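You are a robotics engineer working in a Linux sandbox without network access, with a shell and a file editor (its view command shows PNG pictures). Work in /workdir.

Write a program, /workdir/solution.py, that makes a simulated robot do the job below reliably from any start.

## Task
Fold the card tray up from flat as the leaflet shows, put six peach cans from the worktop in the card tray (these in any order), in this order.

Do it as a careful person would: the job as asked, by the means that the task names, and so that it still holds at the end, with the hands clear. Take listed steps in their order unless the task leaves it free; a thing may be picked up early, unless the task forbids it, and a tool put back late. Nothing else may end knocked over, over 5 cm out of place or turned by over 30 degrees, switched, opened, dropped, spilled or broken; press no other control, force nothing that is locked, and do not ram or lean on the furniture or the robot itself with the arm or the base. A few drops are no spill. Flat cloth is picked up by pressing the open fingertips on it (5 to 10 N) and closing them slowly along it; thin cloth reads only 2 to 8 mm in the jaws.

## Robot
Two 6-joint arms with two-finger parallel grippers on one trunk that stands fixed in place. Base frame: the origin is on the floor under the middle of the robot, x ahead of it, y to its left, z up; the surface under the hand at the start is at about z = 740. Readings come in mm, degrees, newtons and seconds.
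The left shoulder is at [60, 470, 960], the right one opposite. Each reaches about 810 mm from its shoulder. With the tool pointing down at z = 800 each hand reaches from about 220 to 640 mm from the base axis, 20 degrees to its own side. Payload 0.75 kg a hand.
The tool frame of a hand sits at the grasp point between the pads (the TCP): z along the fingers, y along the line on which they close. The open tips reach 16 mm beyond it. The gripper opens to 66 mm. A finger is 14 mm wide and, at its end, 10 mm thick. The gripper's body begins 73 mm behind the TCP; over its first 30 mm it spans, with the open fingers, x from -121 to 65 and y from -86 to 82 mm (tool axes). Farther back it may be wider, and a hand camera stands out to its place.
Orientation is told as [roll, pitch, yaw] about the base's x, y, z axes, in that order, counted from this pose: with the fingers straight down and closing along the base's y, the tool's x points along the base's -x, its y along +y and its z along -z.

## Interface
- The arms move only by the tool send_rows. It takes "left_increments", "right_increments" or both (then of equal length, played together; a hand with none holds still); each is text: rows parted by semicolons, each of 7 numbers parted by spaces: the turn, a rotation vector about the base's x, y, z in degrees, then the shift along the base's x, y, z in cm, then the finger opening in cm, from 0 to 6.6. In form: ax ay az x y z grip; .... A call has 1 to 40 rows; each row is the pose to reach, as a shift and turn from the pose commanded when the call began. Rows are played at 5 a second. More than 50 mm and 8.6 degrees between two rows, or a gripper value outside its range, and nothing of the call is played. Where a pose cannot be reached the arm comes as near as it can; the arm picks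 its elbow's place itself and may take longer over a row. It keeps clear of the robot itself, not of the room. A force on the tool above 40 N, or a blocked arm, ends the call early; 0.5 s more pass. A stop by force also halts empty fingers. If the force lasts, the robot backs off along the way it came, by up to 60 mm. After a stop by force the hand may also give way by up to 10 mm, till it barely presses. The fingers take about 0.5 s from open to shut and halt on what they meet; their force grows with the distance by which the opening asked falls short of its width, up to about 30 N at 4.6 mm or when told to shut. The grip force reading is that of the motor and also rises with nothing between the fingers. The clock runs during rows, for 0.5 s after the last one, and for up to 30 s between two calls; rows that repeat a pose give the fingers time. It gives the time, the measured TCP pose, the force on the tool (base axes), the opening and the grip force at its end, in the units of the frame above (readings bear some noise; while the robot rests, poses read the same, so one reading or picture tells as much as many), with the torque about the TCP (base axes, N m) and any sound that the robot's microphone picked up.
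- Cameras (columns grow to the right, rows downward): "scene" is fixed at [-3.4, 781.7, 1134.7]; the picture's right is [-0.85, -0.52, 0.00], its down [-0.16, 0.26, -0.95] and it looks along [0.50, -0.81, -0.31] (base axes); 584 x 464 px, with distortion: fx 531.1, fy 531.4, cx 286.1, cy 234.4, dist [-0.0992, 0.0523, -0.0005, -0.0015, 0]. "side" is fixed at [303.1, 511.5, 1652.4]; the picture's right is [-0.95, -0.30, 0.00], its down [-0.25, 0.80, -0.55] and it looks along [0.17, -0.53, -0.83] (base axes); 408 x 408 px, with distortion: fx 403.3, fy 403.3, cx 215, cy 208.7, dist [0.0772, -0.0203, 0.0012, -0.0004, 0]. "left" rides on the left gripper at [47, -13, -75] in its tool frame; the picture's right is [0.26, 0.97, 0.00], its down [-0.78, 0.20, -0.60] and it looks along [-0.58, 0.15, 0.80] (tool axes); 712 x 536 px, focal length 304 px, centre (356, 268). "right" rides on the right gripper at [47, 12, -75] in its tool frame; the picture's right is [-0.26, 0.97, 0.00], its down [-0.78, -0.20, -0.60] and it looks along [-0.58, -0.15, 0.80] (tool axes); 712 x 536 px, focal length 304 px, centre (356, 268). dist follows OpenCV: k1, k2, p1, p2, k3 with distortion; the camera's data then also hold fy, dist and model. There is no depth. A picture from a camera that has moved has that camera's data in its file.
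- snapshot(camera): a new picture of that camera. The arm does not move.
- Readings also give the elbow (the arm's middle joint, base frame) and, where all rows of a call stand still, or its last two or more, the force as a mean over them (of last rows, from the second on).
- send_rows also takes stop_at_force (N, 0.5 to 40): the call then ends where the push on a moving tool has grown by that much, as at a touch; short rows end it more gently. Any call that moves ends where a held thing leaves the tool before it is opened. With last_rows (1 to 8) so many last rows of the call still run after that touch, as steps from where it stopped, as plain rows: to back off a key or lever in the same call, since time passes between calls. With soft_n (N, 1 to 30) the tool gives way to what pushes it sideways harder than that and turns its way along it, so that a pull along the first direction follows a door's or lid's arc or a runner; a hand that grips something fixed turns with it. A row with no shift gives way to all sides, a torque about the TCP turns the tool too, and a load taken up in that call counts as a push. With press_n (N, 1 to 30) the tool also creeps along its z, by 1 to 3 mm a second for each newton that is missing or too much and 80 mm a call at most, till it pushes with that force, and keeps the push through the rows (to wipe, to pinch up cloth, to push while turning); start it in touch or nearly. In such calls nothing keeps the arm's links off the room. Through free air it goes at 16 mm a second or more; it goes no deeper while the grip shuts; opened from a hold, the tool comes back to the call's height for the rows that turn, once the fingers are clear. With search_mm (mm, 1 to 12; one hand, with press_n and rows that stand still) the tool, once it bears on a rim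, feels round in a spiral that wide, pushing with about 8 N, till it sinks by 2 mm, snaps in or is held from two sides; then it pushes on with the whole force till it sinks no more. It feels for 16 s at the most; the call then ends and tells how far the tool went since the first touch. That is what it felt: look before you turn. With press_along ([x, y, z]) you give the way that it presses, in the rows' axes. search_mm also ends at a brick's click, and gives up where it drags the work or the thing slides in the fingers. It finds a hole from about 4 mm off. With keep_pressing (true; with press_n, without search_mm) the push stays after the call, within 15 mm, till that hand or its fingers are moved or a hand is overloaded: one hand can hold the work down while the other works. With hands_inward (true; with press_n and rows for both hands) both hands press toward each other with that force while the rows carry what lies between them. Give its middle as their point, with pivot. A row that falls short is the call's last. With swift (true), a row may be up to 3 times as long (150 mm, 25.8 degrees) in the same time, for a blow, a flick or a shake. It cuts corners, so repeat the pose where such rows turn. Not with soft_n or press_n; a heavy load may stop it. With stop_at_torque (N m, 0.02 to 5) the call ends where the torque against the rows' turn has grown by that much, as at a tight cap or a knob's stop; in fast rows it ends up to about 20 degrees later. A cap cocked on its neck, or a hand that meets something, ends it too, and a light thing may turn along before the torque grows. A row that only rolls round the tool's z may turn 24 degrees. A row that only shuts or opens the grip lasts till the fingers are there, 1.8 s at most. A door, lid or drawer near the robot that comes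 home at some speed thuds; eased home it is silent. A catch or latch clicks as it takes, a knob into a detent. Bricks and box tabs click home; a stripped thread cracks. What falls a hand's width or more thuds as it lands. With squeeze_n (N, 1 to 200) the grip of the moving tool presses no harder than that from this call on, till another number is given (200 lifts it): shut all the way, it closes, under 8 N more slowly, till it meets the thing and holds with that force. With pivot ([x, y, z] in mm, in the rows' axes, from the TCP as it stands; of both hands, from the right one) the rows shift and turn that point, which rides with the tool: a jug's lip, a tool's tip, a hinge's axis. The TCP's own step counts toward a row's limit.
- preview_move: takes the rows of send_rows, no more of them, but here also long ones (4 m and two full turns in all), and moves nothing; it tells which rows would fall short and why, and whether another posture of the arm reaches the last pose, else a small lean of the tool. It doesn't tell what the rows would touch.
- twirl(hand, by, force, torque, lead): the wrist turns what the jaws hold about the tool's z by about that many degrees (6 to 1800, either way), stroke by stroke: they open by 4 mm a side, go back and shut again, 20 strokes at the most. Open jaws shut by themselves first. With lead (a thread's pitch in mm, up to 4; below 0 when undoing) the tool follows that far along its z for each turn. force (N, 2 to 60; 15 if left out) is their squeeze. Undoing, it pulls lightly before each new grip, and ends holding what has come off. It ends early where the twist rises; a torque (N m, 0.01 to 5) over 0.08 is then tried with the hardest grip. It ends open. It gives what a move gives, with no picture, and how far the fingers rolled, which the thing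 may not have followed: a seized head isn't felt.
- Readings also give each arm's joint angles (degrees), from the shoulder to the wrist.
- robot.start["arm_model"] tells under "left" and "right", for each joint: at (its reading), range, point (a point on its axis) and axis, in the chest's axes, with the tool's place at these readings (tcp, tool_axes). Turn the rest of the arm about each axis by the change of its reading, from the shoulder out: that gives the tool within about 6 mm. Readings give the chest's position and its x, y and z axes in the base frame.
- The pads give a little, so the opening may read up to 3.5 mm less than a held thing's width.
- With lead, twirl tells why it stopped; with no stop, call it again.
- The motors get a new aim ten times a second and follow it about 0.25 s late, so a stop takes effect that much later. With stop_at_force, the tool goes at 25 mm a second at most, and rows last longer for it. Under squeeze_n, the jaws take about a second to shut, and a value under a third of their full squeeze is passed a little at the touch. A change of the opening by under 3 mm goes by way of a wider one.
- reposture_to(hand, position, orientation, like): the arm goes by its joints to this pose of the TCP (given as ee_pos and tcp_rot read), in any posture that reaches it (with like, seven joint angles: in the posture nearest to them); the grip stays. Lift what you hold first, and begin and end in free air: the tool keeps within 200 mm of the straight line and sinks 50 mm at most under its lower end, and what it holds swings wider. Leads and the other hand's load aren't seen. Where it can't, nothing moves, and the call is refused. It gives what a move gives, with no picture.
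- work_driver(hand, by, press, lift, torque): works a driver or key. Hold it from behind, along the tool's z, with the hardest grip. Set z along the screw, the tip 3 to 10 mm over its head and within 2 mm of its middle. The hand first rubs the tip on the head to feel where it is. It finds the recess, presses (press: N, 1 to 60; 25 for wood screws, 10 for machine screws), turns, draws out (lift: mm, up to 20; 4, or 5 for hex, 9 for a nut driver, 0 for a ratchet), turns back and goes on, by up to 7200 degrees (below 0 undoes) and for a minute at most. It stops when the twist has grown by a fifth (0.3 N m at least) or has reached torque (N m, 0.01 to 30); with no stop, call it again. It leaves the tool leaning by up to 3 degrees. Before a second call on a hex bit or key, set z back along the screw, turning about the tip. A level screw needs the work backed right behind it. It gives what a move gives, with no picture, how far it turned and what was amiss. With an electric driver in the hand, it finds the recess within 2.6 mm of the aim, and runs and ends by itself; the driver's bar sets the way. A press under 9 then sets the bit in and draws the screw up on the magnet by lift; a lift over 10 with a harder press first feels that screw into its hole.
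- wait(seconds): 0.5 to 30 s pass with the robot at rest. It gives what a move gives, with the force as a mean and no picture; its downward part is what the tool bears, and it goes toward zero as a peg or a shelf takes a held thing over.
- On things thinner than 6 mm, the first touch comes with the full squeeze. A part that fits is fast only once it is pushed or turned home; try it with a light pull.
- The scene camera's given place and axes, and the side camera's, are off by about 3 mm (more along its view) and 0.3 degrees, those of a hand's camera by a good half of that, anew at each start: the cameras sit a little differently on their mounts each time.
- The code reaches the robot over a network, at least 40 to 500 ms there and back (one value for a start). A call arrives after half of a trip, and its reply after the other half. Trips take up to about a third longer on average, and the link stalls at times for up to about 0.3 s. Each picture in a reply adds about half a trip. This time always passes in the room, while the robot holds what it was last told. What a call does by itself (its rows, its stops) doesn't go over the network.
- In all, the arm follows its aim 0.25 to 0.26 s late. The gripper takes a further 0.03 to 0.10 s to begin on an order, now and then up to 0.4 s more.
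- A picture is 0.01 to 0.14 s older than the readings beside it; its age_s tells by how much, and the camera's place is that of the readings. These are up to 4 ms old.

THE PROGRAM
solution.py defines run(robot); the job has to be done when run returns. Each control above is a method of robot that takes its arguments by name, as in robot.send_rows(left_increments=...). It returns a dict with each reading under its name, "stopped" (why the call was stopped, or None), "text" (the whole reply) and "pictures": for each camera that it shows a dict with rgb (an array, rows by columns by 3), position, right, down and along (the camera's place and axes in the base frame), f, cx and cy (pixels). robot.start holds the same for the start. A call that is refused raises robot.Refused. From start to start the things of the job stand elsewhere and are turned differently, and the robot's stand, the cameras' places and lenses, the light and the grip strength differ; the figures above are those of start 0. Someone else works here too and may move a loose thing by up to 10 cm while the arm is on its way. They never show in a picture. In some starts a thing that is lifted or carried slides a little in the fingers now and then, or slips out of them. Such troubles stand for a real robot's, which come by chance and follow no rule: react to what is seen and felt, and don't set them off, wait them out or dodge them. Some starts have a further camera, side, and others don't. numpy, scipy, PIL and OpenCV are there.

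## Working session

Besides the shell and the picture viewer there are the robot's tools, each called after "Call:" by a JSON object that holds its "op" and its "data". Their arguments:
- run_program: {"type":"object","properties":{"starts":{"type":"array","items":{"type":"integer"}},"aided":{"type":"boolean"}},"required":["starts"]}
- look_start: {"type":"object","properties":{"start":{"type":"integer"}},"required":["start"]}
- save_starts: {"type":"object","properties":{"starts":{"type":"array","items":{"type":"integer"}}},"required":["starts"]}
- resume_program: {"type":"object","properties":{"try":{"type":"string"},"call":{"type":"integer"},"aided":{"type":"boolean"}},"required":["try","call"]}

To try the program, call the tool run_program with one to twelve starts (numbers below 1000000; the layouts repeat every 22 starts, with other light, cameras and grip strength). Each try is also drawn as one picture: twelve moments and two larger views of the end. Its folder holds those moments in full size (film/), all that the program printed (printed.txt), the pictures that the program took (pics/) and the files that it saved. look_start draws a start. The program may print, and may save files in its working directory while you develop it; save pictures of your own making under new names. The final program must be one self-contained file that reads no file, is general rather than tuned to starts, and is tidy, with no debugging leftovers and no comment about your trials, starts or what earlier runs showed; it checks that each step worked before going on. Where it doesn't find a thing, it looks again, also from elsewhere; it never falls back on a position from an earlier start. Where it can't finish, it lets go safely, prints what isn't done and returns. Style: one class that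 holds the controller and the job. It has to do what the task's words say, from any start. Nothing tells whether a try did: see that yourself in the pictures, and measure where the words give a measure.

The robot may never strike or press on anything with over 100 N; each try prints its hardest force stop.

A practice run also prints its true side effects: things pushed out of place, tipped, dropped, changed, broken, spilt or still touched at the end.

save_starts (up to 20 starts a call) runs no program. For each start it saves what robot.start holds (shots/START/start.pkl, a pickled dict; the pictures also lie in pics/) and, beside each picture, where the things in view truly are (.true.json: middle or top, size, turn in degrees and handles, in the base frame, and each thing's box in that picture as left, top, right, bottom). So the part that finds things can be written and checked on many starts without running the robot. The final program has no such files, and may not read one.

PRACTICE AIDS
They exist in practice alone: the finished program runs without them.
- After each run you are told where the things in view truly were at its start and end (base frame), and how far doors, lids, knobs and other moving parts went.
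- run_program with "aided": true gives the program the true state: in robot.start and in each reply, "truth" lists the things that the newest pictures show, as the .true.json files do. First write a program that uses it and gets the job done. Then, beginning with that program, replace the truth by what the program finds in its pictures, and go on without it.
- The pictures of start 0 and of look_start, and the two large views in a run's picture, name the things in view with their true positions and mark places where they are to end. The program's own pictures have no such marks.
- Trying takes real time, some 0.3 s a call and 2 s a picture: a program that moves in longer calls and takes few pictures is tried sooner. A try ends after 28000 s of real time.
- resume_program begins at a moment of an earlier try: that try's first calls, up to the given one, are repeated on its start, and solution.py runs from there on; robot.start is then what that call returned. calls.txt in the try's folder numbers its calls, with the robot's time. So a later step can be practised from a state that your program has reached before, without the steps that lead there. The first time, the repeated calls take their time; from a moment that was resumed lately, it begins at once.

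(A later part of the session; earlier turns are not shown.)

Call:
{"op": "run_program", "data": {"starts": [171,172,173,174,175,176,177,178,179,180,181,182]}}

```text
start 171: the program ran to its end; ended at 1213 s after 534 calls; force stops 0; side effects: none; picture: runs/075_start171/film.png
truly, at the start (base frame, mm): card tray middle [414.0, 36.0, 741.0], turned -121.0 degrees; peach can middle [617.0, 225.0, 785.0], turned -81.0 degrees; card tray inside top [418.0, 34.0, 743.0], turned -121.0 degrees; peach can middle [309.0, -282.0, 785.0], turned -122.0 degrees; peach can middle [311.0, 295.0, 785.0], turned -130.0 degrees; peach can middle [405.0, -320.0, 785.0], turned -33.0 degrees; peach can middle [405.0, 309.0, 785.0], turned -80.0 degrees; peach can middle [490.0, -330.0, 785.0], turned -173.0 degrees; card tray left front ear middle [402.0, 212.0, 741.0], turned to 0.0 degrees (shut 90.0, open 0.0); card tray front wall middle [326.0, 89.0, 741.0], turned to 0.0 degrees (shut 90.0, open 0.0); card tray right wall top middle [326.0, -110.0, 741.0], turned to 0.0 degrees (shut 90.0, open 0.0); card tray right outer wall middle [342.0, -84.0, 741.0], turned to 0.0 degrees (shut 90.0, open 0.0); card tray right inner wall middle [311.0, -135.0, 741.0], turned to 0.0 degrees (shut 90.0, open 0.0); card tray left outer wall middle [487.0, 155.0, 741.0], turned to 0.0 degrees (shut 90.0, open 0.0); card tray left wall top middle [502.0, 181.0, 741.0], turned to 0.0 degrees (shut 90.0, open 0.0); card tray left inner wall middle [517.0, 206.0, 741.0], turned to 0.0 degrees (shut 90.0, open 0.0)
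truly, at the end (base frame, mm): card tray middle [394.0, -40.0, 741.0], turned -91.0 degrees; peach can middle [431.0, -37.0, 788.0], turned -112.0 degrees; peach can middle [359.0, -41.0, 788.0], turned -144.0 degrees; peach can middle [430.0, -105.0, 788.0], turned 75.0 degrees; peach can middle [430.0, 25.0, 788.0], turned 169.0 degrees; peach can middle [354.0, -106.0, 788.0], turned -143.0 degrees; peach can middle [357.0, 27.0, 788.0], turned -106.0 degrees; card tray right wall top middle [392.0, -150.0, 795.0], turned to 88.4 degrees (shut 90.0, open 0.0); card tray left wall top middle [395.0, 70.0, 795.0], turned to 89.3 degrees (shut 90.0, open 0.0); card tray right front ear middle [350.0, -150.0, 767.0], turned to 89.6 degrees (shut 90.0, open 0.0); card tray left front ear middle [352.0, 71.0, 767.0], turned to 89.6 degrees (shut 90.0, open 0.0); card tray right outer wall middle [392.0, -153.0, 768.0], turned to 89.5 degrees (shut 90.0, open 0.0); card tray left outer wall middle [395.0, 74.0, 768.0], turned to 89.4 degrees (shut 90.0, open 0.0); tank lid middle [353.0, -574.0, 760.0], turned -90.0 degrees; card tray right inner wall middle [392.0, -146.0, 769.0], turned to 90.9 degrees (shut 90.0, open 0.0); card tray left inner wall middle [395.0, 67.0, 768.0], turned to 89.9 degrees (shut 90.0, open 0.0)
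truly, parts that move: card tray left front ear turns from 90 (shut) to 0 (open) degrees: 0 at the start, -43.6 to 146.6 on the way, 89.6 at the end; card tray front wall turns from 90 (shut) to 0 (open) degrees: 0 at the start, 0 to 150.4 on the way, 89.1 at the end; card tray right wall top turns from 90 (shut) to 0 (open) degrees: 0 at the start, 0 to 98.5 on the way, 88.4 at the end; card tray right outer wall turns from 90 (shut) to 0 (open) degrees: 0 at the start, -0.2 to 90.5 on the way, 89.5 at the end; card tray right inner wall turns from 90 (shut) to 0 (open) degrees: 0 at the start, 0 to 109.7 on the way, 90.9 at the end; card tray left outer wall turns from 90 (shut) to 0 (open) degrees: 0 at the start, -0.2 to 90.5 on the way, 89.4 at the end; card tray left wall top turns from 90 (shut) to 0 (open) degrees: 0 at the start, -0.1 to 98.8 on the way, 89.3 at the end; card tray left inner wall turns from 90 (shut) to 0 (open) degrees: 0 at the start, -0.1 to 109.6 on the way, 89.9 at the end
Done: the tray is folded and locked, and the six cans stand in it.

start 172: the program ran to its end; ended at 1185 s after 521 calls; force stops 0; side effects: none; picture: runs/075_start172/film.png
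truly, at the start (base frame, mm): card tray middle [458.0, -38.0, 741.0], turned -78.0 degrees; peach can middle [467.0, 234.0, 785.0], turned -92.0 degrees; card tray inside top [461.0, -37.0, 743.0], turned -78.0 degrees; peach can middle [628.0, 229.0, 785.0], turned -80.0 degrees; peach can middle [460.0, -352.0, 785.0], turned -73.0 degrees; peach can middle [567.0, -364.0, 785.0], turned -126.0 degrees; peach can middle [376.0, 306.0, 785.0], turned -140.0 degrees; peach can middle [380.0, -357.0, 785.0], turned -98.0 degrees; card tray left front ear middle [328.0, 82.0, 741.0], turned to 0.0 degrees (shut 90.0, open 0.0); card tray right front ear middle [388.0, -201.0, 741.0], turned to 0.0 degrees (shut 90.0, open 0.0); card tray left wall top middle [422.0, 128.0, 741.0], turned to 0.0 degrees (shut 90.0, open 0.0); card tray left outer wall middle [428.0, 99.0, 741.0], turned to 0.0 degrees (shut 90.0, open 0.0); card tray front wall middle [357.0, -60.0, 741.0], turned to 0.0 degrees (shut 90.0, open 0.0); card tray left inner wall middle [416.0, 157.0, 741.0], turned to 0.0 degrees (shut 90.0, open 0.0); card tray right outer wall middle [487.0, -175.0, 741.0], turned to 0.0 degrees (shut 90.0, open 0.0); card tray right wall top middle [493.0, -204.0, 741.0], turned to 0.0 degrees (shut 90.0, open 0.0)
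truly, at the end (base frame, mm): card tray middle [397.0, -19.0, 741.0], turned -89.0 degrees; peach can middle [432.0, -18.0, 788.0], turned -77.0 degrees; card tray inside top [401.0, -19.0, 743.0], turned -89.0 degrees; peach can middle [360.0, -20.0, 788.0], turned -76.0 degrees; peach can middle [435.0, -84.0, 788.0], turned -32.0 degrees; peach can middle [434.0, 47.0, 788.0], turned -118.0 degrees; peach can middle [360.0, -86.0, 788.0], turned -89.0 degrees; peach can middle [357.0, 47.0, 788.0], turned -104.0 degrees; card tray left wall top middle [395.0, 91.0, 795.0], turned to 87.9 degrees (shut 90.0, open 0.0); card tray right wall top middle [398.0, -130.0, 795.0], turned to 89.6 degrees (shut 90.0, open 0.0); card tray left front ear middle [353.0, 90.0, 767.0], turned to 89.6 degrees (shut 90.0, open 0.0); card tray right front ear middle [356.0, -130.0, 767.0], turned to 89.6 degrees (shut 90.0, open 0.0); card tray left outer wall middle [395.0, 94.0, 768.0], turned to 89.5 degrees (shut 90.0, open 0.0); card tray right outer wall middle [398.0, -133.0, 768.0], turned to 89.4 degrees (shut 90.0, open 0.0); card tray left inner wall middle [395.0, 87.0, 769.0], turned to 91.3 degrees (shut 90.0, open 0.0); card tray right inner wall middle [398.0, -126.0, 768.0], turned to 89.6 degrees (shut 90.0, open 0.0)
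truly, parts that move: card tray left front ear turns from 90 (shut) to 0 (open) degrees: 0 at the start, -30.5 to 148.4 on the way, 89.6 at the end; card tray right front ear turns from 90 (shut) to 0 (open) degrees: 0 at the start, -30.5 to 147.1 on the way, 89.6 at the end; card tray left wall top turns from 90 (shut) to 0 (open) degrees: 0 at the start, 0 to 98.8 on the way, 87.9 at the end; card tray left outer wall turns from 90 (shut) to 0 (open) degrees: 0 at the start, -0.2 to 90.5 on the way, 89.5 at the end; card tray front wall turns from 90 (shut) to 0 (open) degrees: 0 at the start, 0 to 147.4 on the way, 89.8 at the end; card tray left inner wall turns from 90 (shut) to 0 (open) degrees: 0 at the start, -0.1 to 110.1 on the way, 91.3 at the end; card tray right outer wall turns from 90 (shut) to 0 (open) degrees: 0 at the start, -0.2 to 90.5 on the way, 89.4 at the end; card tray right wall top turns from 90 (shut) to 0 (open) degrees: 0 at the start, 0 to 98.3 on the way, 89.6 at the end
Done: the tray is folded and locked, and the six cans stand in it.

start 173: the program ran to its end; ended at 1143 s after 533 calls; force stops 0; side effects: none; picture: runs/075_start173/film.png
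truly, at the start (base frame, mm): card tray middle [495.0, -4.0, 741.0], turned -89.0 degrees; peach can middle [669.0, 321.0, 785.0], turned -64.0 degrees; card tray inside top [499.0, -4.0, 743.0], turned -89.0 degrees; peach can middle [434.0, 354.0, 785.0], turned -161.0 degrees; peach can middle [505.0, -281.0, 785.0], turned -76.0 degrees; peach can middle [597.0, -305.0, 785.0], turned -136.0 degrees; peach can middle [422.0, 261.0, 785.0], turned -122.0 degrees; peach can middle [414.0, -315.0, 785.0], turned -116.0 degrees; card tray right front ear middle [397.0, -150.0, 741.0], turned to 0.0 degrees (shut 90.0, open 0.0); card tray right wall top middle [499.0, -173.0, 741.0], turned to 0.0 degrees (shut 90.0, open 0.0); card tray right inner wall middle [500.0, -203.0, 741.0], turned to 0.0 degrees (shut 90.0, open 0.0); card tray right outer wall middle [498.0, -144.0, 741.0], turned to 0.0 degrees (shut 90.0, open 0.0); card tray front wall middle [392.0, -6.0, 741.0], turned to 0.0 degrees (shut 90.0, open 0.0); card tray left front ear middle [390.0, 138.0, 741.0], turned to 0.0 degrees (shut 90.0, open 0.0); card tray right back ear middle [600.0, -145.0, 741.0], turned to 0.0 degrees (shut 90.0, open 0.0); card tray left wall top middle [491.0, 166.0, 741.0], turned to 0.0 degrees (shut 90.0, open 0.0)
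truly, at the end (base frame, mm): card tray middle [437.0, -72.0, 741.0], turned -80.0 degrees; peach can middle [474.0, -66.0, 788.0], turned -82.0 degrees; card tray inside top [441.0, -71.0, 743.0], turned -80.0 degrees; peach can middle [400.0, -78.0, 788.0], turned 169.0 degrees; peach can middle [463.0, -1.0, 788.0], turned -111.0 degrees; peach can middle [483.0, -132.0, 788.0], turned -34.0 degrees; peach can middle [411.0, -145.0, 788.0], turned -95.0 degrees; peach can middle [388.0, -14.0, 788.0], turned -89.0 degrees; card tray left wall top middle [418.0, 37.0, 795.0], turned to 89.2 degrees (shut 90.0, open 0.0); card tray left front ear middle [376.0, 30.0, 767.0], turned to 89.6 degrees (shut 90.0, open 0.0); card tray right wall top middle [455.0, -180.0, 795.0], turned to 88.1 degrees (shut 90.0, open 0.0); card tray right front ear middle [413.0, -187.0, 767.0], turned to 89.6 degrees (shut 90.0, open 0.0); card tray left outer wall middle [418.0, 40.0, 768.0], turned to 89.5 degrees (shut 90.0, open 0.0); card tray left inner wall middle [419.0, 33.0, 769.0], turned to 90.0 degrees (shut 90.0, open 0.0); tank lid middle [453.0, -574.0, 760.0], turned -90.0 degrees; card tray left back ear middle [461.0, 44.0, 769.0], turned to 89.6 degrees (shut 90.0, open 0.0)
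truly, parts that move: card tray right front ear turns from 90 (shut) to 0 (open) degrees: 0 at the start, -38.1 to 147.3 on the way, 89.6 at the end; card tray right wall top turns from 90 (shut) to 0 (open) degrees: 0 at the start, 0 to 98 on the way, 88.1 at the end; card tray right inner wall turns from 90 (shut) to 0 (open) degrees: 0 at the start, 0 to 110.1 on the way, 91.1 at the end; card tray right outer wall turns from 90 (shut) to 0 (open) degrees: 0 at the start, -0.2 to 90.5 on the way, 89.5 at the end; card tray front wall turns from 90 (shut) to 0 (open) degrees: 0 at the start, 0 to 149.1 on the way, 89.2 at the end; card tray left front ear turns from 90 (shut) to 0 (open) degrees: 0 at the start, -38.1 to 146.9 on the way, 89.6 at the end; card tray right back ear turns from 90 (shut) to 0 (open) degrees: 0 at the start, -13.1 to 149.2 on the way, 89.6 at the end; card tray left wall top turns from 90 (shut) to 0 (open) degrees: 0 at the start, 0 to 98.5 on the way, 89.2 at the end
Done: the tray is folded and locked, and the six cans stand in it.

start 174: the program ran to its end; ended at 1059 s after 501 calls; force stops 0; side effects: none; picture: runs/075_start174/film.png
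truly, at the start (base frame, mm): card tray middle [501.0, -2.0, 741.0], turned 91.0 degrees; peach can middle [374.0, 260.0, 785.0], turned -151.0 degrees; card tray inside top [497.0, -2.0, 743.0], turned 91.0 degrees; peach can middle [597.0, -365.0, 785.0], turned -161.0 degrees; peach can middle [459.0, -358.0, 785.0], turned -65.0 degrees; peach can middle [378.0, -348.0, 785.0], turned -94.0 degrees; peach can middle [456.0, 263.0, 785.0], turned -90.0 degrees; peach can middle [662.0, 248.0, 785.0], turned -58.0 degrees; card tray left back ear middle [402.0, -149.0, 741.0], turned to 0.0 degrees (shut 90.0, open 0.0); card tray right back ear middle [395.0, 140.0, 741.0], turned to 0.0 degrees (shut 90.0, open 0.0); card tray back wall middle [398.0, -4.0, 741.0], turned to 0.0 degrees (shut 90.0, open 0.0); card tray left wall top middle [505.0, -172.0, 741.0], turned to 0.0 degrees (shut 90.0, open 0.0); card tray left outer wall middle [504.0, -142.0, 741.0], turned to 0.0 degrees (shut 90.0, open 0.0); card tray left inner wall middle [506.0, -201.0, 741.0], turned to 0.0 degrees (shut 90.0, open 0.0); card tray right outer wall middle [497.0, 138.0, 741.0], turned to 0.0 degrees (shut 90.0, open 0.0); card tray right wall top middle [496.0, 168.0, 741.0], turned to 0.0 degrees (shut 90.0, open 0.0)
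truly, at the end (base frame, mm): card tray middle [400.0, -72.0, 741.0], turned 89.0 degrees; peach can middle [436.0, -71.0, 788.0], turned 115.0 degrees; card tray inside top [396.0, -72.0, 743.0], turned 89.0 degrees; peach can middle [363.0, -71.0, 788.0], turned -76.0 degrees; peach can middle [437.0, -6.0, 788.0], turned -39.0 degrees; peach can middle [436.0, -136.0, 788.0], turned -25.0 degrees; peach can middle [360.0, -138.0, 788.0], turned -124.0 degrees; peach can middle [363.0, -7.0, 788.0], turned -88.0 degrees; card tray left wall top middle [399.0, -182.0, 795.0], turned to 88.2 degrees (shut 90.0, open 0.0); card tray right wall top middle [401.0, 39.0, 795.0], turned to 89.2 degrees (shut 90.0, open 0.0); card tray left back ear middle [356.0, -181.0, 767.0], turned to 89.6 degrees (shut 90.0, open 0.0); card tray right back ear middle [358.0, 39.0, 767.0], turned to 89.6 degrees (shut 90.0, open 0.0); card tray left outer wall middle [399.0, -185.0, 768.0], turned to 89.4 degrees (shut 90.0, open 0.0); card tray right outer wall middle [401.0, 42.0, 768.0], turned to 89.4 degrees (shut 90.0, open 0.0); card tray left inner wall middle [399.0, -178.0, 769.0], turned to 91.0 degrees (shut 90.0, open 0.0); card tray right inner wall middle [401.0, 35.0, 769.0], turned to 90.0 degrees (shut 90.0, open 0.0)
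truly, parts that move: card tray left back ear turns from 90 (shut) to 0 (open) degrees: 0 at the start, -34.1 to 148.7 on the way, 89.6 at the end; card tray right back ear turns from 90 (shut) to 0 (open) degrees: 0 at the start, -34.1 to 146.4 on the way, 89.6 at the end; card tray back wall turns from 90 (shut) to 0 (open) degrees: 0 at the start, 0 to 148.1 on the way, 89.1 at the end; card tray left wall top turns from 90 (shut) to 0 (open) degrees: 0 at the start, 0 to 98 on the way, 88.2 at the end; card tray left outer wall turns from 90 (shut) to 0 (open) degrees: 0 at the start, -0.2 to 90.5 on the way, 89.4 at the end; card tray left inner wall turns from 90 (shut) to 0 (open) degrees: 0 at the start, -0.1 to 110 on the way, 91 at the end; card tray right outer wall turns from 90 (shut) to 0 (open) degrees: 0 at the start, -0.1 to 90.5 on the way, 89.4 at the end; card tray right wall top turns from 90 (shut) to 0 (open) degrees: 0 at the start, 0 to 98.5 on the way, 89.2 at the end
Done: the tray is folded and locked, and the six cans stand in it.

start 175: the program ran to its end; ended at 1331 s after 563 calls; force stops 0; side effects: none; picture: runs/075_start175/film.png
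truly, at the start (base frame, mm): card tray middle [454.0, 61.0, 741.0], turned 88.0 degrees; peach can middle [533.0, -313.0, 785.0], turned -169.0 degrees; card tray inside top [450.0, 61.0, 743.0], turned 88.0 degrees; peach can middle [406.0, 321.0, 785.0], turned -105.0 degrees; peach can middle [574.0, 290.0, 785.0], turned -57.0 degrees; peach can middle [317.0, -280.0, 785.0], turned -113.0 degrees; peach can middle [309.0, 325.0, 785.0], turned -138.0 degrees; peach can middle [415.0, -296.0, 785.0], turned -88.0 degrees; card tray right back ear middle [357.0, 208.0, 741.0], turned to 0.0 degrees (shut 90.0, open 0.0); card tray left inner wall middle [448.0, -139.0, 741.0], turned to 0.0 degrees (shut 90.0, open 0.0); card tray left wall top middle [449.0, -109.0, 741.0], turned to 0.0 degrees (shut 90.0, open 0.0); card tray left back ear middle [348.0, -81.0, 741.0], turned to 0.0 degrees (shut 90.0, open 0.0); card tray left outer wall middle [450.0, -79.0, 741.0], turned to 0.0 degrees (shut 90.0, open 0.0); card tray right outer wall middle [458.0, 201.0, 741.0], turned to 0.0 degrees (shut 90.0, open 0.0); card tray right wall top middle [459.0, 230.0, 741.0], turned to 0.0 degrees (shut 90.0, open 0.0); card tray right inner wall middle [460.0, 260.0, 741.0], turned to 0.0 degrees (shut 90.0, open 0.0)
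truly, at the end (base frame, mm): card tray middle [392.0, -28.0, 741.0], turned 90.0 degrees; peach can middle [433.0, -25.0, 788.0], turned -101.0 degrees; card tray inside top [388.0, -28.0, 743.0], turned 90.0 degrees; peach can middle [356.0, -28.0, 788.0], turned -173.0 degrees; peach can middle [429.0, 37.0, 788.0], turned -138.0 degrees; peach can middle [429.0, -93.0, 788.0], turned -137.0 degrees; peach can middle [354.0, -95.0, 788.0], turned -139.0 degrees; peach can middle [354.0, 39.0, 788.0], turned -87.0 degrees; card tray left wall top middle [392.0, -138.0, 795.0], turned to 88.1 degrees (shut 90.0, open 0.0); card tray right wall top middle [392.0, 83.0, 795.0], turned to 88.2 degrees (shut 90.0, open 0.0); card tray left back ear middle [350.0, -138.0, 767.0], turned to 89.6 degrees (shut 90.0, open 0.0); card tray right back ear middle [350.0, 83.0, 767.0], turned to 89.6 degrees (shut 90.0, open 0.0); card tray left outer wall middle [392.0, -141.0, 768.0], turned to 89.5 degrees (shut 90.0, open 0.0); card tray left inner wall middle [392.0, -134.0, 769.0], turned to 91.1 degrees (shut 90.0, open 0.0); card tray right outer wall middle [392.0, 86.0, 768.0], turned to 89.5 degrees (shut 90.0, open 0.0); card tray right inner wall middle [392.0, 79.0, 769.0], turned to 91.1 degrees (shut 90.0, open 0.0)
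truly, parts that move: card tray right back ear turns from 90 (shut) to 0 (open) degrees: 0 at the start, -36.6 to 146 on the way, 89.6 at the end; card tray left inner wall turns from 90 (shut) to 0 (open) degrees: 0 at the start, -0.1 to 110.2 on the way, 91.1 at the end; card tray left wall top turns from 90 (shut) to 0 (open) degrees: 0 at the start, 0 to 98.3 on the way, 88.1 at the end; card tray left back ear turns from 90 (shut) to 0 (open) degrees: 0 at the start, -36.6 to 148.7 on the way, 89.6 at the end; card tray left outer wall turns from 90 (shut) to 0 (open) degrees: 0 at the start, -0.2 to 90.5 on the way, 89.5 at the end; card tray right outer wall turns from 90 (shut) to 0 (open) degrees: 0 at the start, -0.2 to 90.5 on the way, 89.5 at the end; card tray right wall top turns from 90 (shut) to 0 (open) degrees: 0 at the start, 0 to 98.6 on the way, 88.2 at the end; card tray right inner wall turns from 90 (shut) to 0 (open) degrees: 0 at the start, 0 to 109.3 on the way, 91.1 at the end
Done: the tray is folded and locked, and the six cans stand in it.

start 176: the program ran to its end; ended at 1273 s after 531 calls; force stops 2, the hardest at 40 N; side effects: none; picture: runs/075_start176/film.png
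truly, at the start (base frame, mm): card tray middle [486.0, -35.0, 741.0], turned -98.0 degrees; peach can middle [584.0, -306.0, 785.0], turned -161.0 degrees; card tray inside top [490.0, -36.0, 743.0], turned -98.0 degrees; peach can middle [546.0, 298.0, 785.0], turned -38.0 degrees; peach can middle [375.0, 328.0, 785.0], turned -143.0 degrees; peach can middle [364.0, -350.0, 785.0], turned -95.0 degrees; peach can middle [437.0, -324.0, 785.0], turned -88.0 degrees; peach can middle [462.0, 326.0, 785.0], turned -83.0 degrees; card tray right front ear middle [365.0, -163.0, 741.0], turned to 0.0 degrees (shut 90.0, open 0.0); card tray right wall top middle [462.0, -203.0, 741.0], turned to 0.0 degrees (shut 90.0, open 0.0); card tray right outer wall middle [466.0, -174.0, 741.0], turned to 0.0 degrees (shut 90.0, open 0.0); card tray right inner wall middle [458.0, -232.0, 741.0], turned to 0.0 degrees (shut 90.0, open 0.0); card tray front wall middle [384.0, -20.0, 741.0], turned to 0.0 degrees (shut 90.0, open 0.0); card tray right back ear middle [566.0, -192.0, 741.0], turned to 0.0 degrees (shut 90.0, open 0.0); card tray left front ear middle [406.0, 122.0, 741.0], turned to 0.0 degrees (shut 90.0, open 0.0); card tray back wall middle [588.0, -50.0, 741.0], turned to 0.0 degrees (shut 90.0, open 0.0)
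truly, at the end (base frame, mm): card tray middle [403.0, -2.0, 741.0], turned -90.0 degrees; peach can middle [441.0, -1.0, 788.0], turned -69.0 degrees; card tray inside top [407.0, -2.0, 743.0], turned -90.0 degrees; peach can middle [364.0, -4.0, 788.0], turned -159.0 degrees; peach can middle [440.0, -68.0, 788.0], turned -53.0 degrees; peach can middle [438.0, 63.0, 788.0], turned -111.0 degrees; peach can middle [362.0, 65.0, 788.0], turned -66.0 degrees; peach can middle [365.0, -70.0, 788.0], turned -122.0 degrees; card tray left wall top middle [402.0, 108.0, 795.0], turned to 88.6 degrees (shut 90.0, open 0.0); card tray right wall top middle [404.0, -112.0, 795.0], turned to 88.9 degrees (shut 90.0, open 0.0); card tray left front ear middle [358.0, 108.0, 769.0], turned to 89.6 degrees (shut 90.0, open 0.0); card tray right front ear middle [360.0, -113.0, 769.0], turned to 89.6 degrees (shut 90.0, open 0.0); card tray left outer wall middle [402.0, 111.0, 768.0], turned to 89.4 degrees (shut 90.0, open 0.0); card tray right outer wall middle [404.0, -116.0, 768.0], turned to 89.4 degrees (shut 90.0, open 0.0); card tray left inner wall middle [402.0, 104.0, 769.0], turned to 90.6 degrees (shut 90.0, open 0.0); card tray right inner wall middle [404.0, -108.0, 769.0], turned to 90.3 degrees (shut 90.0, open 0.0)
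truly, parts that move: card tray right front ear turns from 90 (shut) to 0 (open) degrees: 0 at the start, -35.4 to 149.3 on the way, 89.6 at the end; card tray right wall top turns from 90 (shut) to 0 (open) degrees: 0 at the start, -0.1 to 98.2 on the way, 88.9 at the end; card tray right outer wall turns from 90 (shut) to 0 (open) degrees: 0 at the start, -0.2 to 90.5 on the way, 89.4 at the end; card tray right inner wall turns from 90 (shut) to 0 (open) degrees: 0 at the start, -0.1 to 109.5 on the way, 90.3 at the end; card tray front wall turns from 90 (shut) to 0 (open) degrees: 0 at the start, 0 to 148.4 on the way, 86.2 at the end; card tray right back ear turns from 90 (shut) to 0 (open) degrees: 0 at the start, -38.8 to 152.7 on the way, 89.6 at the end; card tray left front ear turns from 90 (shut) to 0 (open) degrees: 0 at the start, -35.4 to 147.1 on the way, 89.6 at the end; card tray back wall turns from 90 (shut) to 0 (open) degrees: 0 at the start, 0 to 149.3 on the way, 86.1 at the end
Done: the tray is folded and locked, and the six cans stand in it.

start 177: the program ran to its end; ended at 1523 s after 565 calls; force stops 1, the hardest at 40 N; side effects: none; picture: runs/075_start177/film.png
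truly, at the start (base frame, mm): card tray middle [392.0, -11.0, 741.0], turned -119.0 degrees; peach can middle [530.0, -296.0, 785.0], turned -134.0 degrees; card tray inside top [395.0, -13.0, 743.0], turned -119.0 degrees; peach can middle [410.0, 297.0, 785.0], turned -90.0 degrees; peach can middle [327.0, 276.0, 785.0], turned -124.0 degrees; peach can middle [523.0, 326.0, 785.0], turned -34.0 degrees; peach can middle [303.0, -340.0, 785.0], turned -114.0 degrees; peach can middle [394.0, -289.0, 785.0], turned -49.0 degrees; card tray left front ear middle [373.0, 165.0, 741.0], turned to 0.0 degrees (shut 90.0, open 0.0); card tray front wall middle [302.0, 39.0, 741.0], turned to 0.0 degrees (shut 90.0, open 0.0); card tray left outer wall middle [460.0, 111.0, 741.0], turned to 0.0 degrees (shut 90.0, open 0.0); card tray left wall top middle [474.0, 137.0, 741.0], turned to 0.0 degrees (shut 90.0, open 0.0); card tray right outer wall middle [324.0, -133.0, 741.0], turned to 0.0 degrees (shut 90.0, open 0.0); card tray right wall top middle [309.0, -159.0, 741.0], turned to 0.0 degrees (shut 90.0, open 0.0); card tray right inner wall middle [295.0, -185.0, 741.0], turned to 0.0 degrees (shut 90.0, open 0.0); card tray left inner wall middle [489.0, 163.0, 741.0], turned to 0.0 degrees (shut 90.0, open 0.0)
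truly, at the end (base frame, mm): card tray middle [423.0, 49.0, 741.0], turned -90.0 degrees; peach can middle [460.0, 50.0, 788.0], turned -15.0 degrees; card tray inside top [427.0, 49.0, 743.0], turned -90.0 degrees; peach can middle [386.0, 47.0, 788.0], turned -127.0 degrees; peach can middle [458.0, -17.0, 788.0], turned 65.0 degrees; peach can middle [457.0, 115.0, 788.0], turned -119.0 degrees; peach can middle [382.0, 116.0, 788.0], turned -64.0 degrees; peach can middle [385.0, -16.0, 788.0], turned -48.0 degrees; card tray left wall top middle [422.0, 159.0, 795.0], turned to 88.9 degrees (shut 90.0, open 0.0); card tray right wall top middle [423.0, -61.0, 795.0], turned to 89.2 degrees (shut 90.0, open 0.0); card tray left front ear middle [380.0, 159.0, 767.0], turned to 89.6 degrees (shut 90.0, open 0.0); card tray right front ear middle [381.0, -61.0, 767.0], turned to 89.6 degrees (shut 90.0, open 0.0); card tray left outer wall middle [422.0, 162.0, 768.0], turned to 89.5 degrees (shut 90.0, open 0.0); card tray right outer wall middle [423.0, -65.0, 768.0], turned to 89.5 degrees (shut 90.0, open 0.0); card tray left inner wall middle [422.0, 155.0, 769.0], turned to 90.4 degrees (shut 90.0, open 0.0); card tray right inner wall middle [423.0, -57.0, 769.0], turned to 90.0 degrees (shut 90.0, open 0.0)
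truly, parts that move: card tray left front ear turns from 90 (shut) to 0 (open) degrees: 0 at the start, -36.5 to 147.9 on the way, 89.6 at the end; card tray front wall turns from 90 (shut) to 0 (open) degrees: 0 at the start, 0 to 148.7 on the way, 89.8 at the end; card tray left outer wall turns from 90 (shut) to 0 (open) degrees: 0 at the start, -0.2 to 90.5 on the way, 89.5 at the end; card tray left wall top turns from 90 (shut) to 0 (open) degrees: 0 at the start, 0 to 98.8 on the way, 88.9 at the end; card tray right outer wall turns from 90 (shut) to 0 (open) degrees: 0 at the start, -0.1 to 90.5 on the way, 89.5 at the end; card tray right wall top turns from 90 (shut) to 0 (open) degrees: 0 at the start, 0 to 98.5 on the way, 89.2 at the end; card tray right inner wall turns from 90 (shut) to 0 (open) degrees: 0 at the start, 0 to 110 on the way, 90 at the end; card tray left inner wall turns from 90 (shut) to 0 (open) degrees: 0 at the start, 0 to 110 on the way, 90.4 at the end
Done: the tray is folded and locked, and the six cans stand in it.

start 178: the program ran to its end; ended at 1167 s after 521 calls; force stops 0; side effects: none; picture: runs/075_start178/film.png
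truly, at the start (base frame, mm): card tray middle [374.0, -47.0, 741.0], turned -77.0 degrees; peach can middle [315.0, -307.0, 785.0], turned -127.0 degrees; card tray inside top [378.0, -46.0, 743.0], turned -77.0 degrees; peach can middle [408.0, 301.0, 785.0], turned -77.0 degrees; peach can middle [523.0, 340.0, 785.0], turned -21.0 degrees; peach can middle [312.0, 249.0, 785.0], turned -134.0 degrees; peach can middle [405.0, -312.0, 785.0], turned -78.0 degrees; peach can middle [561.0, -310.0, 785.0], turned -124.0 degrees; card tray right outer wall middle [405.0, -183.0, 741.0], turned to 0.0 degrees (shut 90.0, open 0.0); card tray right wall top middle [412.0, -213.0, 741.0], turned to 0.0 degrees (shut 90.0, open 0.0); card tray right inner wall middle [419.0, -241.0, 741.0], turned to 0.0 degrees (shut 90.0, open 0.0); card tray right front ear middle [307.0, -210.0, 741.0], turned to 0.0 degrees (shut 90.0, open 0.0); card tray right back ear middle [506.0, -165.0, 741.0], turned to 0.0 degrees (shut 90.0, open 0.0); card tray front wall middle [274.0, -70.0, 741.0], turned to 0.0 degrees (shut 90.0, open 0.0); card tray back wall middle [475.0, -24.0, 741.0], turned to 0.0 degrees (shut 90.0, open 0.0); card tray left front ear middle [243.0, 71.0, 741.0], turned to 0.0 degrees (shut 90.0, open 0.0)
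truly, at the end (base frame, mm): card tray middle [389.0, 27.0, 741.0], turned -89.0 degrees; peach can middle [426.0, 27.0, 788.0], turned -142.0 degrees; card tray inside top [393.0, 27.0, 743.0], turned -89.0 degrees; peach can middle [353.0, 28.0, 788.0], turned -110.0 degrees; peach can middle [428.0, -37.0, 788.0], turned -45.0 degrees; peach can middle [422.0, 95.0, 788.0], turned 173.0 degrees; peach can middle [350.0, 93.0, 788.0], turned -53.0 degrees; peach can middle [352.0, -40.0, 788.0], turned -93.0 degrees; card tray left wall top middle [387.0, 137.0, 795.0], turned to 88.5 degrees (shut 90.0, open 0.0); card tray right wall top middle [391.0, -84.0, 795.0], turned to 89.5 degrees (shut 90.0, open 0.0); card tray left front ear middle [345.0, 136.0, 767.0], turned to 89.6 degrees (shut 90.0, open 0.0); card tray right front ear middle [349.0, -84.0, 767.0], turned to 89.6 degrees (shut 90.0, open 0.0); card tray left outer wall middle [387.0, 140.0, 768.0], turned to 89.5 degrees (shut 90.0, open 0.0); card tray right outer wall middle [391.0, -87.0, 768.0], turned to 89.5 degrees (shut 90.0, open 0.0); card tray left inner wall middle [387.0, 133.0, 769.0], turned to 90.7 degrees (shut 90.0, open 0.0); card tray right inner wall middle [391.0, -80.0, 768.0], turned to 89.7 degrees (shut 90.0, open 0.0)
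truly, parts that move: card tray right outer wall turns from 90 (shut) to 0 (open) degrees: 0 at the start, -0.2 to 90.5 on the way, 89.5 at the end; card tray right wall top turns from 90 (shut) to 0 (open) degrees: 0 at the start, 0 to 98.6 on the way, 89.5 at the end; card tray right inner wall turns from 90 (shut) to 0 (open) degrees: 0 at the start, 0 to 108.9 on the way, 89.7 at the end; card tray right front ear turns from 90 (shut) to 0 (open) degrees: 0 at the start, -41.1 to 148.5 on the way, 89.6 at the end; card tray right back ear turns from 90 (shut) to 0 (open) degrees: 0 at the start, -45.3 to 150.5 on the way, 89.6 at the end; card tray front wall turns from 90 (shut) to 0 (open) degrees: 0 at the start, 0 to 149.8 on the way, 89.6 at the end; card tray back wall turns from 90 (shut) to 0 (open) degrees: 0 at the start, 0 to 150.9 on the way, 87.1 at the end; card tray left front ear turns from 90 (shut) to 0 (open) degrees: 0 at the start, -41.1 to 147.7 on the way, 89.6 at the end
Done: the tray is folded and locked, and the six cans stand in it.

start 179: the program ran to its end; ended at 1252 s after 528 calls; force stops 0; side effects: none; picture: runs/075_start179/film.png
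truly, at the start (base frame, mm): card tray middle [488.0, 52.0, 741.0], turned -98.0 degrees; peach can middle [367.0, -344.0, 785.0], turned -121.0 degrees; card tray inside top [492.0, 52.0, 743.0], turned -98.0 degrees; peach can middle [460.0, 305.0, 785.0], turned -105.0 degrees; peach can middle [569.0, -319.0, 785.0], turned -101.0 degrees; peach can middle [366.0, 332.0, 785.0], turned -140.0 degrees; peach can middle [550.0, 311.0, 785.0], turned -45.0 degrees; peach can middle [459.0, -323.0, 785.0], turned -60.0 degrees; card tray right inner wall middle [459.0, -145.0, 741.0], turned to 0.0 degrees (shut 90.0, open 0.0); card tray right front ear middle [366.0, -76.0, 741.0], turned to 0.0 degrees (shut 90.0, open 0.0); card tray right wall top middle [463.0, -116.0, 741.0], turned to 0.0 degrees (shut 90.0, open 0.0); card tray right outer wall middle [467.0, -86.0, 741.0], turned to 0.0 degrees (shut 90.0, open 0.0); card tray right back ear middle [567.0, -105.0, 741.0], turned to 0.0 degrees (shut 90.0, open 0.0); card tray front wall middle [386.0, 67.0, 741.0], turned to 0.0 degrees (shut 90.0, open 0.0); card tray left front ear middle [408.0, 210.0, 741.0], turned to 0.0 degrees (shut 90.0, open 0.0); card tray left outer wall middle [508.0, 191.0, 742.0], turned to 0.0 degrees (shut 90.0, open 0.0)
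truly, at the end (base frame, mm): card tray middle [403.0, 3.0, 741.0], turned -90.0 degrees; peach can middle [438.0, 5.0, 788.0], turned -15.0 degrees; peach can middle [366.0, 1.0, 788.0], turned -156.0 degrees; peach can middle [439.0, -59.0, 788.0], turned -24.0 degrees; peach can middle [440.0, 69.0, 788.0], turned -139.0 degrees; peach can middle [364.0, 70.0, 788.0], turned -75.0 degrees; peach can middle [364.0, -60.0, 788.0], turned -61.0 degrees; card tray right wall top middle [403.0, -107.0, 795.0], turned to 89.5 degrees (shut 90.0, open 0.0); card tray left wall top middle [403.0, 114.0, 795.0], turned to 87.4 degrees (shut 90.0, open 0.0); card tray left front ear middle [360.0, 114.0, 769.0], turned to 89.6 degrees (shut 90.0, open 0.0); card tray right outer wall middle [403.0, -110.0, 768.0], turned to 89.4 degrees (shut 90.0, open 0.0); card tray left outer wall middle [403.0, 117.0, 768.0], turned to 89.4 degrees (shut 90.0, open 0.0); card tray right inner wall middle [403.0, -103.0, 768.0], turned to 89.7 degrees (shut 90.0, open 0.0); card tray left inner wall middle [403.0, 110.0, 769.0], turned to 91.8 degrees (shut 90.0, open 0.0); card tray right back ear middle [447.0, -107.0, 769.0], turned to 89.6 degrees (shut 90.0, open 0.0); card tray left back ear middle [447.0, 114.0, 769.0], turned to 89.6 degrees (shut 90.0, open 0.0)
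truly, parts that move: card tray right inner wall turns from 90 (shut) to 0 (open) degrees: 0 at the start, 0 to 109.6 on the way, 89.7 at the end; card tray right front ear turns from 90 (shut) to 0 (open) degrees: 0 at the start, -33 to 152.7 on the way, 89.6 at the end; card tray right wall top turns from 90 (shut) to 0 (open) degrees: 0 at the start, 0 to 98.5 on the way, 89.5 at the end; card tray right outer wall turns from 90 (shut) to 0 (open) degrees: 0 at the start, -0.2 to 90.5 on the way, 89.4 at the end; card tray right back ear turns from 90 (shut) to 0 (open) degrees: 0 at the start, -13.1 to 150.9 on the way, 89.6 at the end; card tray front wall turns from 90 (shut) to 0 (open) degrees: 0 at the start, 0 to 147.9 on the way, 86.7 at the end; card tray left front ear turns from 90 (shut) to 0 (open) degrees: 0 at the start, -33 to 147.5 on the way, 89.6 at the end; card tray left outer wall turns from 90 (shut) to 0 (open) degrees: 0 at the start, -0.1 to 90.6 on the way, 89.4 at the end
Done: the tray is folded and locked, and the six cans stand in it.

start 180: the program ran to its end; ended at 1365 s after 530 calls; force stops 0; side effects: none; picture: runs/075_start180/film.png
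truly, at the start (base frame, mm): card tray middle [513.0, -46.0, 741.0], turned 97.0 degrees; peach can middle [437.0, -318.0, 785.0], turned -84.0 degrees; card tray inside top [509.0, -46.0, 743.0], turned 97.0 degrees; peach can middle [547.0, -321.0, 785.0], turned -149.0 degrees; peach can middle [431.0, 282.0, 785.0], turned -114.0 degrees; peach can middle [404.0, -398.0, 785.0], turned -110.0 degrees; peach can middle [510.0, 266.0, 785.0], turned -89.0 degrees; peach can middle [644.0, 276.0, 785.0], turned -53.0 degrees; card tray right back ear middle [395.0, 86.0, 741.0], turned to 0.0 degrees (shut 90.0, open 0.0); card tray back wall middle [411.0, -57.0, 741.0], turned to 0.0 degrees (shut 90.0, open 0.0); card tray right outer wall middle [497.0, 94.0, 741.0], turned to 0.0 degrees (shut 90.0, open 0.0); card tray right wall top middle [494.0, 123.0, 741.0], turned to 0.0 degrees (shut 90.0, open 0.0); card tray right inner wall middle [490.0, 152.0, 741.0], turned to 0.0 degrees (shut 90.0, open 0.0); card tray right front ear middle [598.0, 110.0, 741.0], turned to 0.0 degrees (shut 90.0, open 0.0); card tray left back ear middle [429.0, -201.0, 741.0], turned to 0.0 degrees (shut 90.0, open 0.0); card tray front wall middle [616.0, -34.0, 741.0], turned to 0.0 degrees (shut 90.0, open 0.0)
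truly, at the end (base frame, mm): card tray middle [434.0, -55.0, 741.0], turned 95.0 degrees; peach can middle [472.0, -48.0, 788.0], turned -69.0 degrees; card tray inside top [430.0, -55.0, 743.0], turned 95.0 degrees; peach can middle [398.0, -57.0, 788.0], turned 159.0 degrees; peach can middle [476.0, -116.0, 788.0], turned -45.0 degrees; peach can middle [465.0, 15.0, 788.0], turned -166.0 degrees; peach can middle [402.0, -123.0, 788.0], turned -113.0 degrees; peach can middle [392.0, 9.0, 788.0], turned -78.0 degrees; card tray right wall top middle [425.0, 55.0, 795.0], turned to 88.5 degrees (shut 90.0, open 0.0); card tray left wall top middle [443.0, -164.0, 795.0], turned to 89.7 degrees (shut 90.0, open 0.0); card tray left back ear middle [401.0, -168.0, 767.0], turned to 89.6 degrees (shut 90.0, open 0.0); card tray right back ear middle [383.0, 52.0, 767.0], turned to 89.6 degrees (shut 90.0, open 0.0); card tray right outer wall middle [425.0, 59.0, 768.0], turned to 89.4 degrees (shut 90.0, open 0.0); card tray left outer wall middle [443.0, -168.0, 768.0], turned to 89.5 degrees (shut 90.0, open 0.0); card tray right inner wall middle [426.0, 52.0, 769.0], turned to 90.8 degrees (shut 90.0, open 0.0); card tray left inner wall middle [443.0, -161.0, 768.0], turned to 89.5 degrees (shut 90.0, open 0.0)
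truly, parts that move: card tray right back ear turns from 90 (shut) to 0 (open) degrees: 0 at the start, -34.8 to 146.7 on the way, 89.6 at the end; card tray back wall turns from 90 (shut) to 0 (open) degrees: 0 at the start, 0 to 148.3 on the way, 89.5 at the end; card tray right outer wall turns from 90 (shut) to 0 (open) degrees: 0 at the start, -0.1 to 90.5 on the way, 89.4 at the end; card tray right wall top turns from 90 (shut) to 0 (open) degrees: 0 at the start, 0 to 98.7 on the way, 88.5 at the end; card tray right inner wall turns from 90 (shut) to 0 (open) degrees: 0 at the start, -0.1 to 109.4 on the way, 90.8 at the end; card tray right front ear turns from 90 (shut) to 0 (open) degrees: 0 at the start, -8 to 146.8 on the way, 89.6 at the end; card tray left back ear turns from 90 (shut) to 0 (open) degrees: 0 at the start, -34.8 to 150.2 on the way, 89.6 at the end; card tray front wall turns from 90 (shut) to 0 (open) degrees: 0 at the start, 0 to 143.4 on the way, 86.3 at the end
Done: the tray is folded and locked, and the six cans stand in it.

start 181: the program ran to its end; ended at 1271 s after 580 calls; force stops 0; side effects: none; picture: runs/075_start181/film.png
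truly, at the start (base frame, mm): card tray middle [395.0, -16.0, 741.0], turned -73.0 degrees; peach can middle [601.0, -292.0, 785.0], turned -125.0 degrees; card tray inside top [399.0, -15.0, 743.0], turned -73.0 degrees; peach can middle [300.0, -341.0, 785.0], turned -112.0 degrees; peach can middle [414.0, 335.0, 785.0], turned -86.0 degrees; peach can middle [388.0, -288.0, 785.0], turned -76.0 degrees; peach can middle [496.0, 304.0, 785.0], turned -57.0 degrees; peach can middle [325.0, 288.0, 785.0], turned -129.0 degrees; card tray left outer wall middle [354.0, 118.0, 741.0], turned to 0.0 degrees (shut 90.0, open 0.0); card tray left wall top middle [345.0, 147.0, 741.0], turned to 0.0 degrees (shut 90.0, open 0.0); card tray left inner wall middle [336.0, 175.0, 741.0], turned to 0.0 degrees (shut 90.0, open 0.0); card tray left front ear middle [255.0, 92.0, 741.0], turned to 0.0 degrees (shut 90.0, open 0.0); card tray left back ear middle [450.0, 152.0, 741.0], turned to 0.0 degrees (shut 90.0, open 0.0); card tray front wall middle [296.0, -46.0, 741.0], turned to 0.0 degrees (shut 90.0, open 0.0); card tray back wall middle [493.0, 15.0, 741.0], turned to 0.0 degrees (shut 90.0, open 0.0); card tray right front ear middle [340.0, -184.0, 741.0], turned to 0.0 degrees (shut 90.0, open 0.0)
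truly, at the end (base frame, mm): card tray middle [414.0, 49.0, 741.0], turned -90.0 degrees; peach can middle [456.0, 48.0, 788.0], turned -172.0 degrees; card tray inside top [418.0, 49.0, 743.0], turned -90.0 degrees; peach can middle [376.0, 48.0, 788.0], turned -143.0 degrees; peach can middle [452.0, -16.0, 788.0], turned -128.0 degrees; peach can middle [449.0, 114.0, 788.0], turned -121.0 degrees; peach can middle [377.0, 115.0, 788.0], turned -84.0 degrees; peach can middle [378.0, -16.0, 788.0], turned -125.0 degrees; card tray left wall top middle [414.0, 159.0, 795.0], turned to 88.6 degrees (shut 90.0, open 0.0); card tray right wall top middle [414.0, -61.0, 795.0], turned to 88.8 degrees (shut 90.0, open 0.0); card tray left front ear middle [372.0, 159.0, 767.0], turned to 89.6 degrees (shut 90.0, open 0.0); card tray left outer wall middle [414.0, 163.0, 768.0], turned to 89.5 degrees (shut 90.0, open 0.0); card tray right outer wall middle [414.0, -64.0, 768.0], turned to 89.4 degrees (shut 90.0, open 0.0); card tray left inner wall middle [414.0, 156.0, 769.0], turned to 90.6 degrees (shut 90.0, open 0.0); card tray right inner wall middle [414.0, -57.0, 769.0], turned to 90.4 degrees (shut 90.0, open 0.0); card tray left back ear middle [458.0, 159.0, 769.0], turned to 89.6 degrees (shut 90.0, open 0.0)
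truly, parts that move: card tray left outer wall turns from 90 (shut) to 0 (open) degrees: 0 at the start, -0.2 to 90.5 on the way, 89.5 at the end; card tray left wall top turns from 90 (shut) to 0 (open) degrees: 0 at the start, 0 to 98 on the way, 88.6 at the end; card tray left inner wall turns from 90 (shut) to 0 (open) degrees: 0 at the start, -0.1 to 110.1 on the way, 90.6 at the end; card tray left front ear turns from 90 (shut) to 0 (open) degrees: 0 at the start, -35.8 to 147.3 on the way, 89.6 at the end; card tray left back ear turns from 90 (shut) to 0 (open) degrees: 0 at the start, -20.4 to 146.8 on the way, 89.6 at the end; card tray front wall turns from 90 (shut) to 0 (open) degrees: 0 at the start, 0 to 148.5 on the way, 89.8 at the end; card tray back wall turns from 90 (shut) to 0 (open) degrees: 0 at the start, 0 to 149.9 on the way, 86.2 at the end; card tray right front ear turns from 90 (shut) to 0 (open) degrees: 0 at the start, -35.8 to 148.4 on the way, 89.6 at the end
Done: the tray is folded and locked, and the six cans stand in it.

start 182: the program ran to its end; ended at 1147 s after 520 calls; force stops 0; side effects: none; picture: runs/075_start182/film.png
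truly, at the start (base frame, mm): card tray middle [428.0, -63.0, 741.0], turned -77.0 degrees; peach can middle [373.0, -305.0, 785.0], turned -82.0 degrees; card tray inside top [432.0, -62.0, 743.0], turned -77.0 degrees; peach can middle [583.0, -380.0, 785.0], turned -161.0 degrees; peach can middle [457.0, -343.0, 785.0], turned -70.0 degrees; peach can middle [368.0, 236.0, 785.0], turned -137.0 degrees; peach can middle [463.0, 235.0, 785.0], turned -96.0 degrees; peach can middle [609.0, 246.0, 785.0], turned -64.0 degrees; card tray left wall top middle [391.0, 102.0, 741.0], turned to 0.0 degrees (shut 90.0, open 0.0); card tray left outer wall middle [397.0, 73.0, 741.0], turned to 0.0 degrees (shut 90.0, open 0.0); card tray left front ear middle [297.0, 55.0, 741.0], turned to 0.0 degrees (shut 90.0, open 0.0); card tray left inner wall middle [384.0, 131.0, 741.0], turned to 0.0 degrees (shut 90.0, open 0.0); card tray left back ear middle [496.0, 100.0, 741.0], turned to 0.0 degrees (shut 90.0, open 0.0); card tray front wall middle [328.0, -86.0, 741.0], turned to 0.0 degrees (shut 90.0, open 0.0); card tray right front ear middle [361.0, -227.0, 741.0], turned to 0.0 degrees (shut 90.0, open 0.0); card tray back wall middle [529.0, -41.0, 741.0], turned to 0.0 degrees (shut 90.0, open 0.0)
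truly, at the end (base frame, mm): card tray middle [403.0, -103.0, 741.0], turned -86.0 degrees; peach can middle [442.0, -101.0, 788.0], turned 147.0 degrees; card tray inside top [407.0, -103.0, 743.0], turned -86.0 degrees; peach can middle [368.0, -105.0, 788.0], turned -59.0 degrees; peach can middle [445.0, -166.0, 788.0], turned -27.0 degrees; peach can middle [433.0, -36.0, 788.0], turned 178.0 degrees; peach can middle [371.0, -174.0, 788.0], turned -118.0 degrees; peach can middle [360.0, -43.0, 788.0], turned -86.0 degrees; card tray right wall top middle [411.0, -213.0, 795.0], turned to 89.2 degrees (shut 90.0, open 0.0); card tray right front ear middle [370.0, -216.0, 767.0], turned to 89.6 degrees (shut 90.0, open 0.0); card tray left wall top middle [395.0, 7.0, 795.0], turned to 89.0 degrees (shut 90.0, open 0.0); card tray right outer wall middle [412.0, -216.0, 768.0], turned to 89.5 degrees (shut 90.0, open 0.0); card tray right inner wall middle [411.0, -209.0, 769.0], turned to 90.0 degrees (shut 90.0, open 0.0); card tray left front ear middle [353.0, 4.0, 767.0], turned to 89.6 degrees (shut 90.0, open 0.0); card tray left outer wall middle [395.0, 10.0, 768.0], turned to 89.5 degrees (shut 90.0, open 0.0); tank lid middle [403.0, -624.0, 760.0], turned -90.0 degrees
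truly, parts that move: card tray left wall top turns from 90 (shut) to 0 (open) degrees: 0 at the start, 0 to 98.6 on the way, 89 at the end; card tray left outer wall turns from 90 (shut) to 0 (open) degrees: 0 at the start, -0.2 to 90.5 on the way, 89.5 at the end; card tray left front ear turns from 90 (shut) to 0 (open) degrees: 0 at the start, -54.1 to 150.8 on the way, 89.6 at the end; card tray left inner wall turns from 90 (shut) to 0 (open) degrees: 0 at the start, -0.1 to 109.7 on the way, 90.2 at the end; card tray left back ear turns from 90 (shut) to 0 (open) degrees: 0 at the start, -22.5 to 147.4 on the way, 89.6 at the end; card tray front wall turns from 90 (shut) to 0 (open) degrees: 0 at the start, 0 to 153.3 on the way, 90.2 at the end; card tray right front ear turns from 90 (shut) to 0 (open) degrees: 0 at the start, -54.1 to 146.7 on the way, 89.6 at the end; card tray back wall turns from 90 (shut) to 0 (open) degrees: 0 at the start, 0 to 150.8 on the way, 87.1 at the end
Done: the tray is folded and locked, and the six cans stand in it.
```

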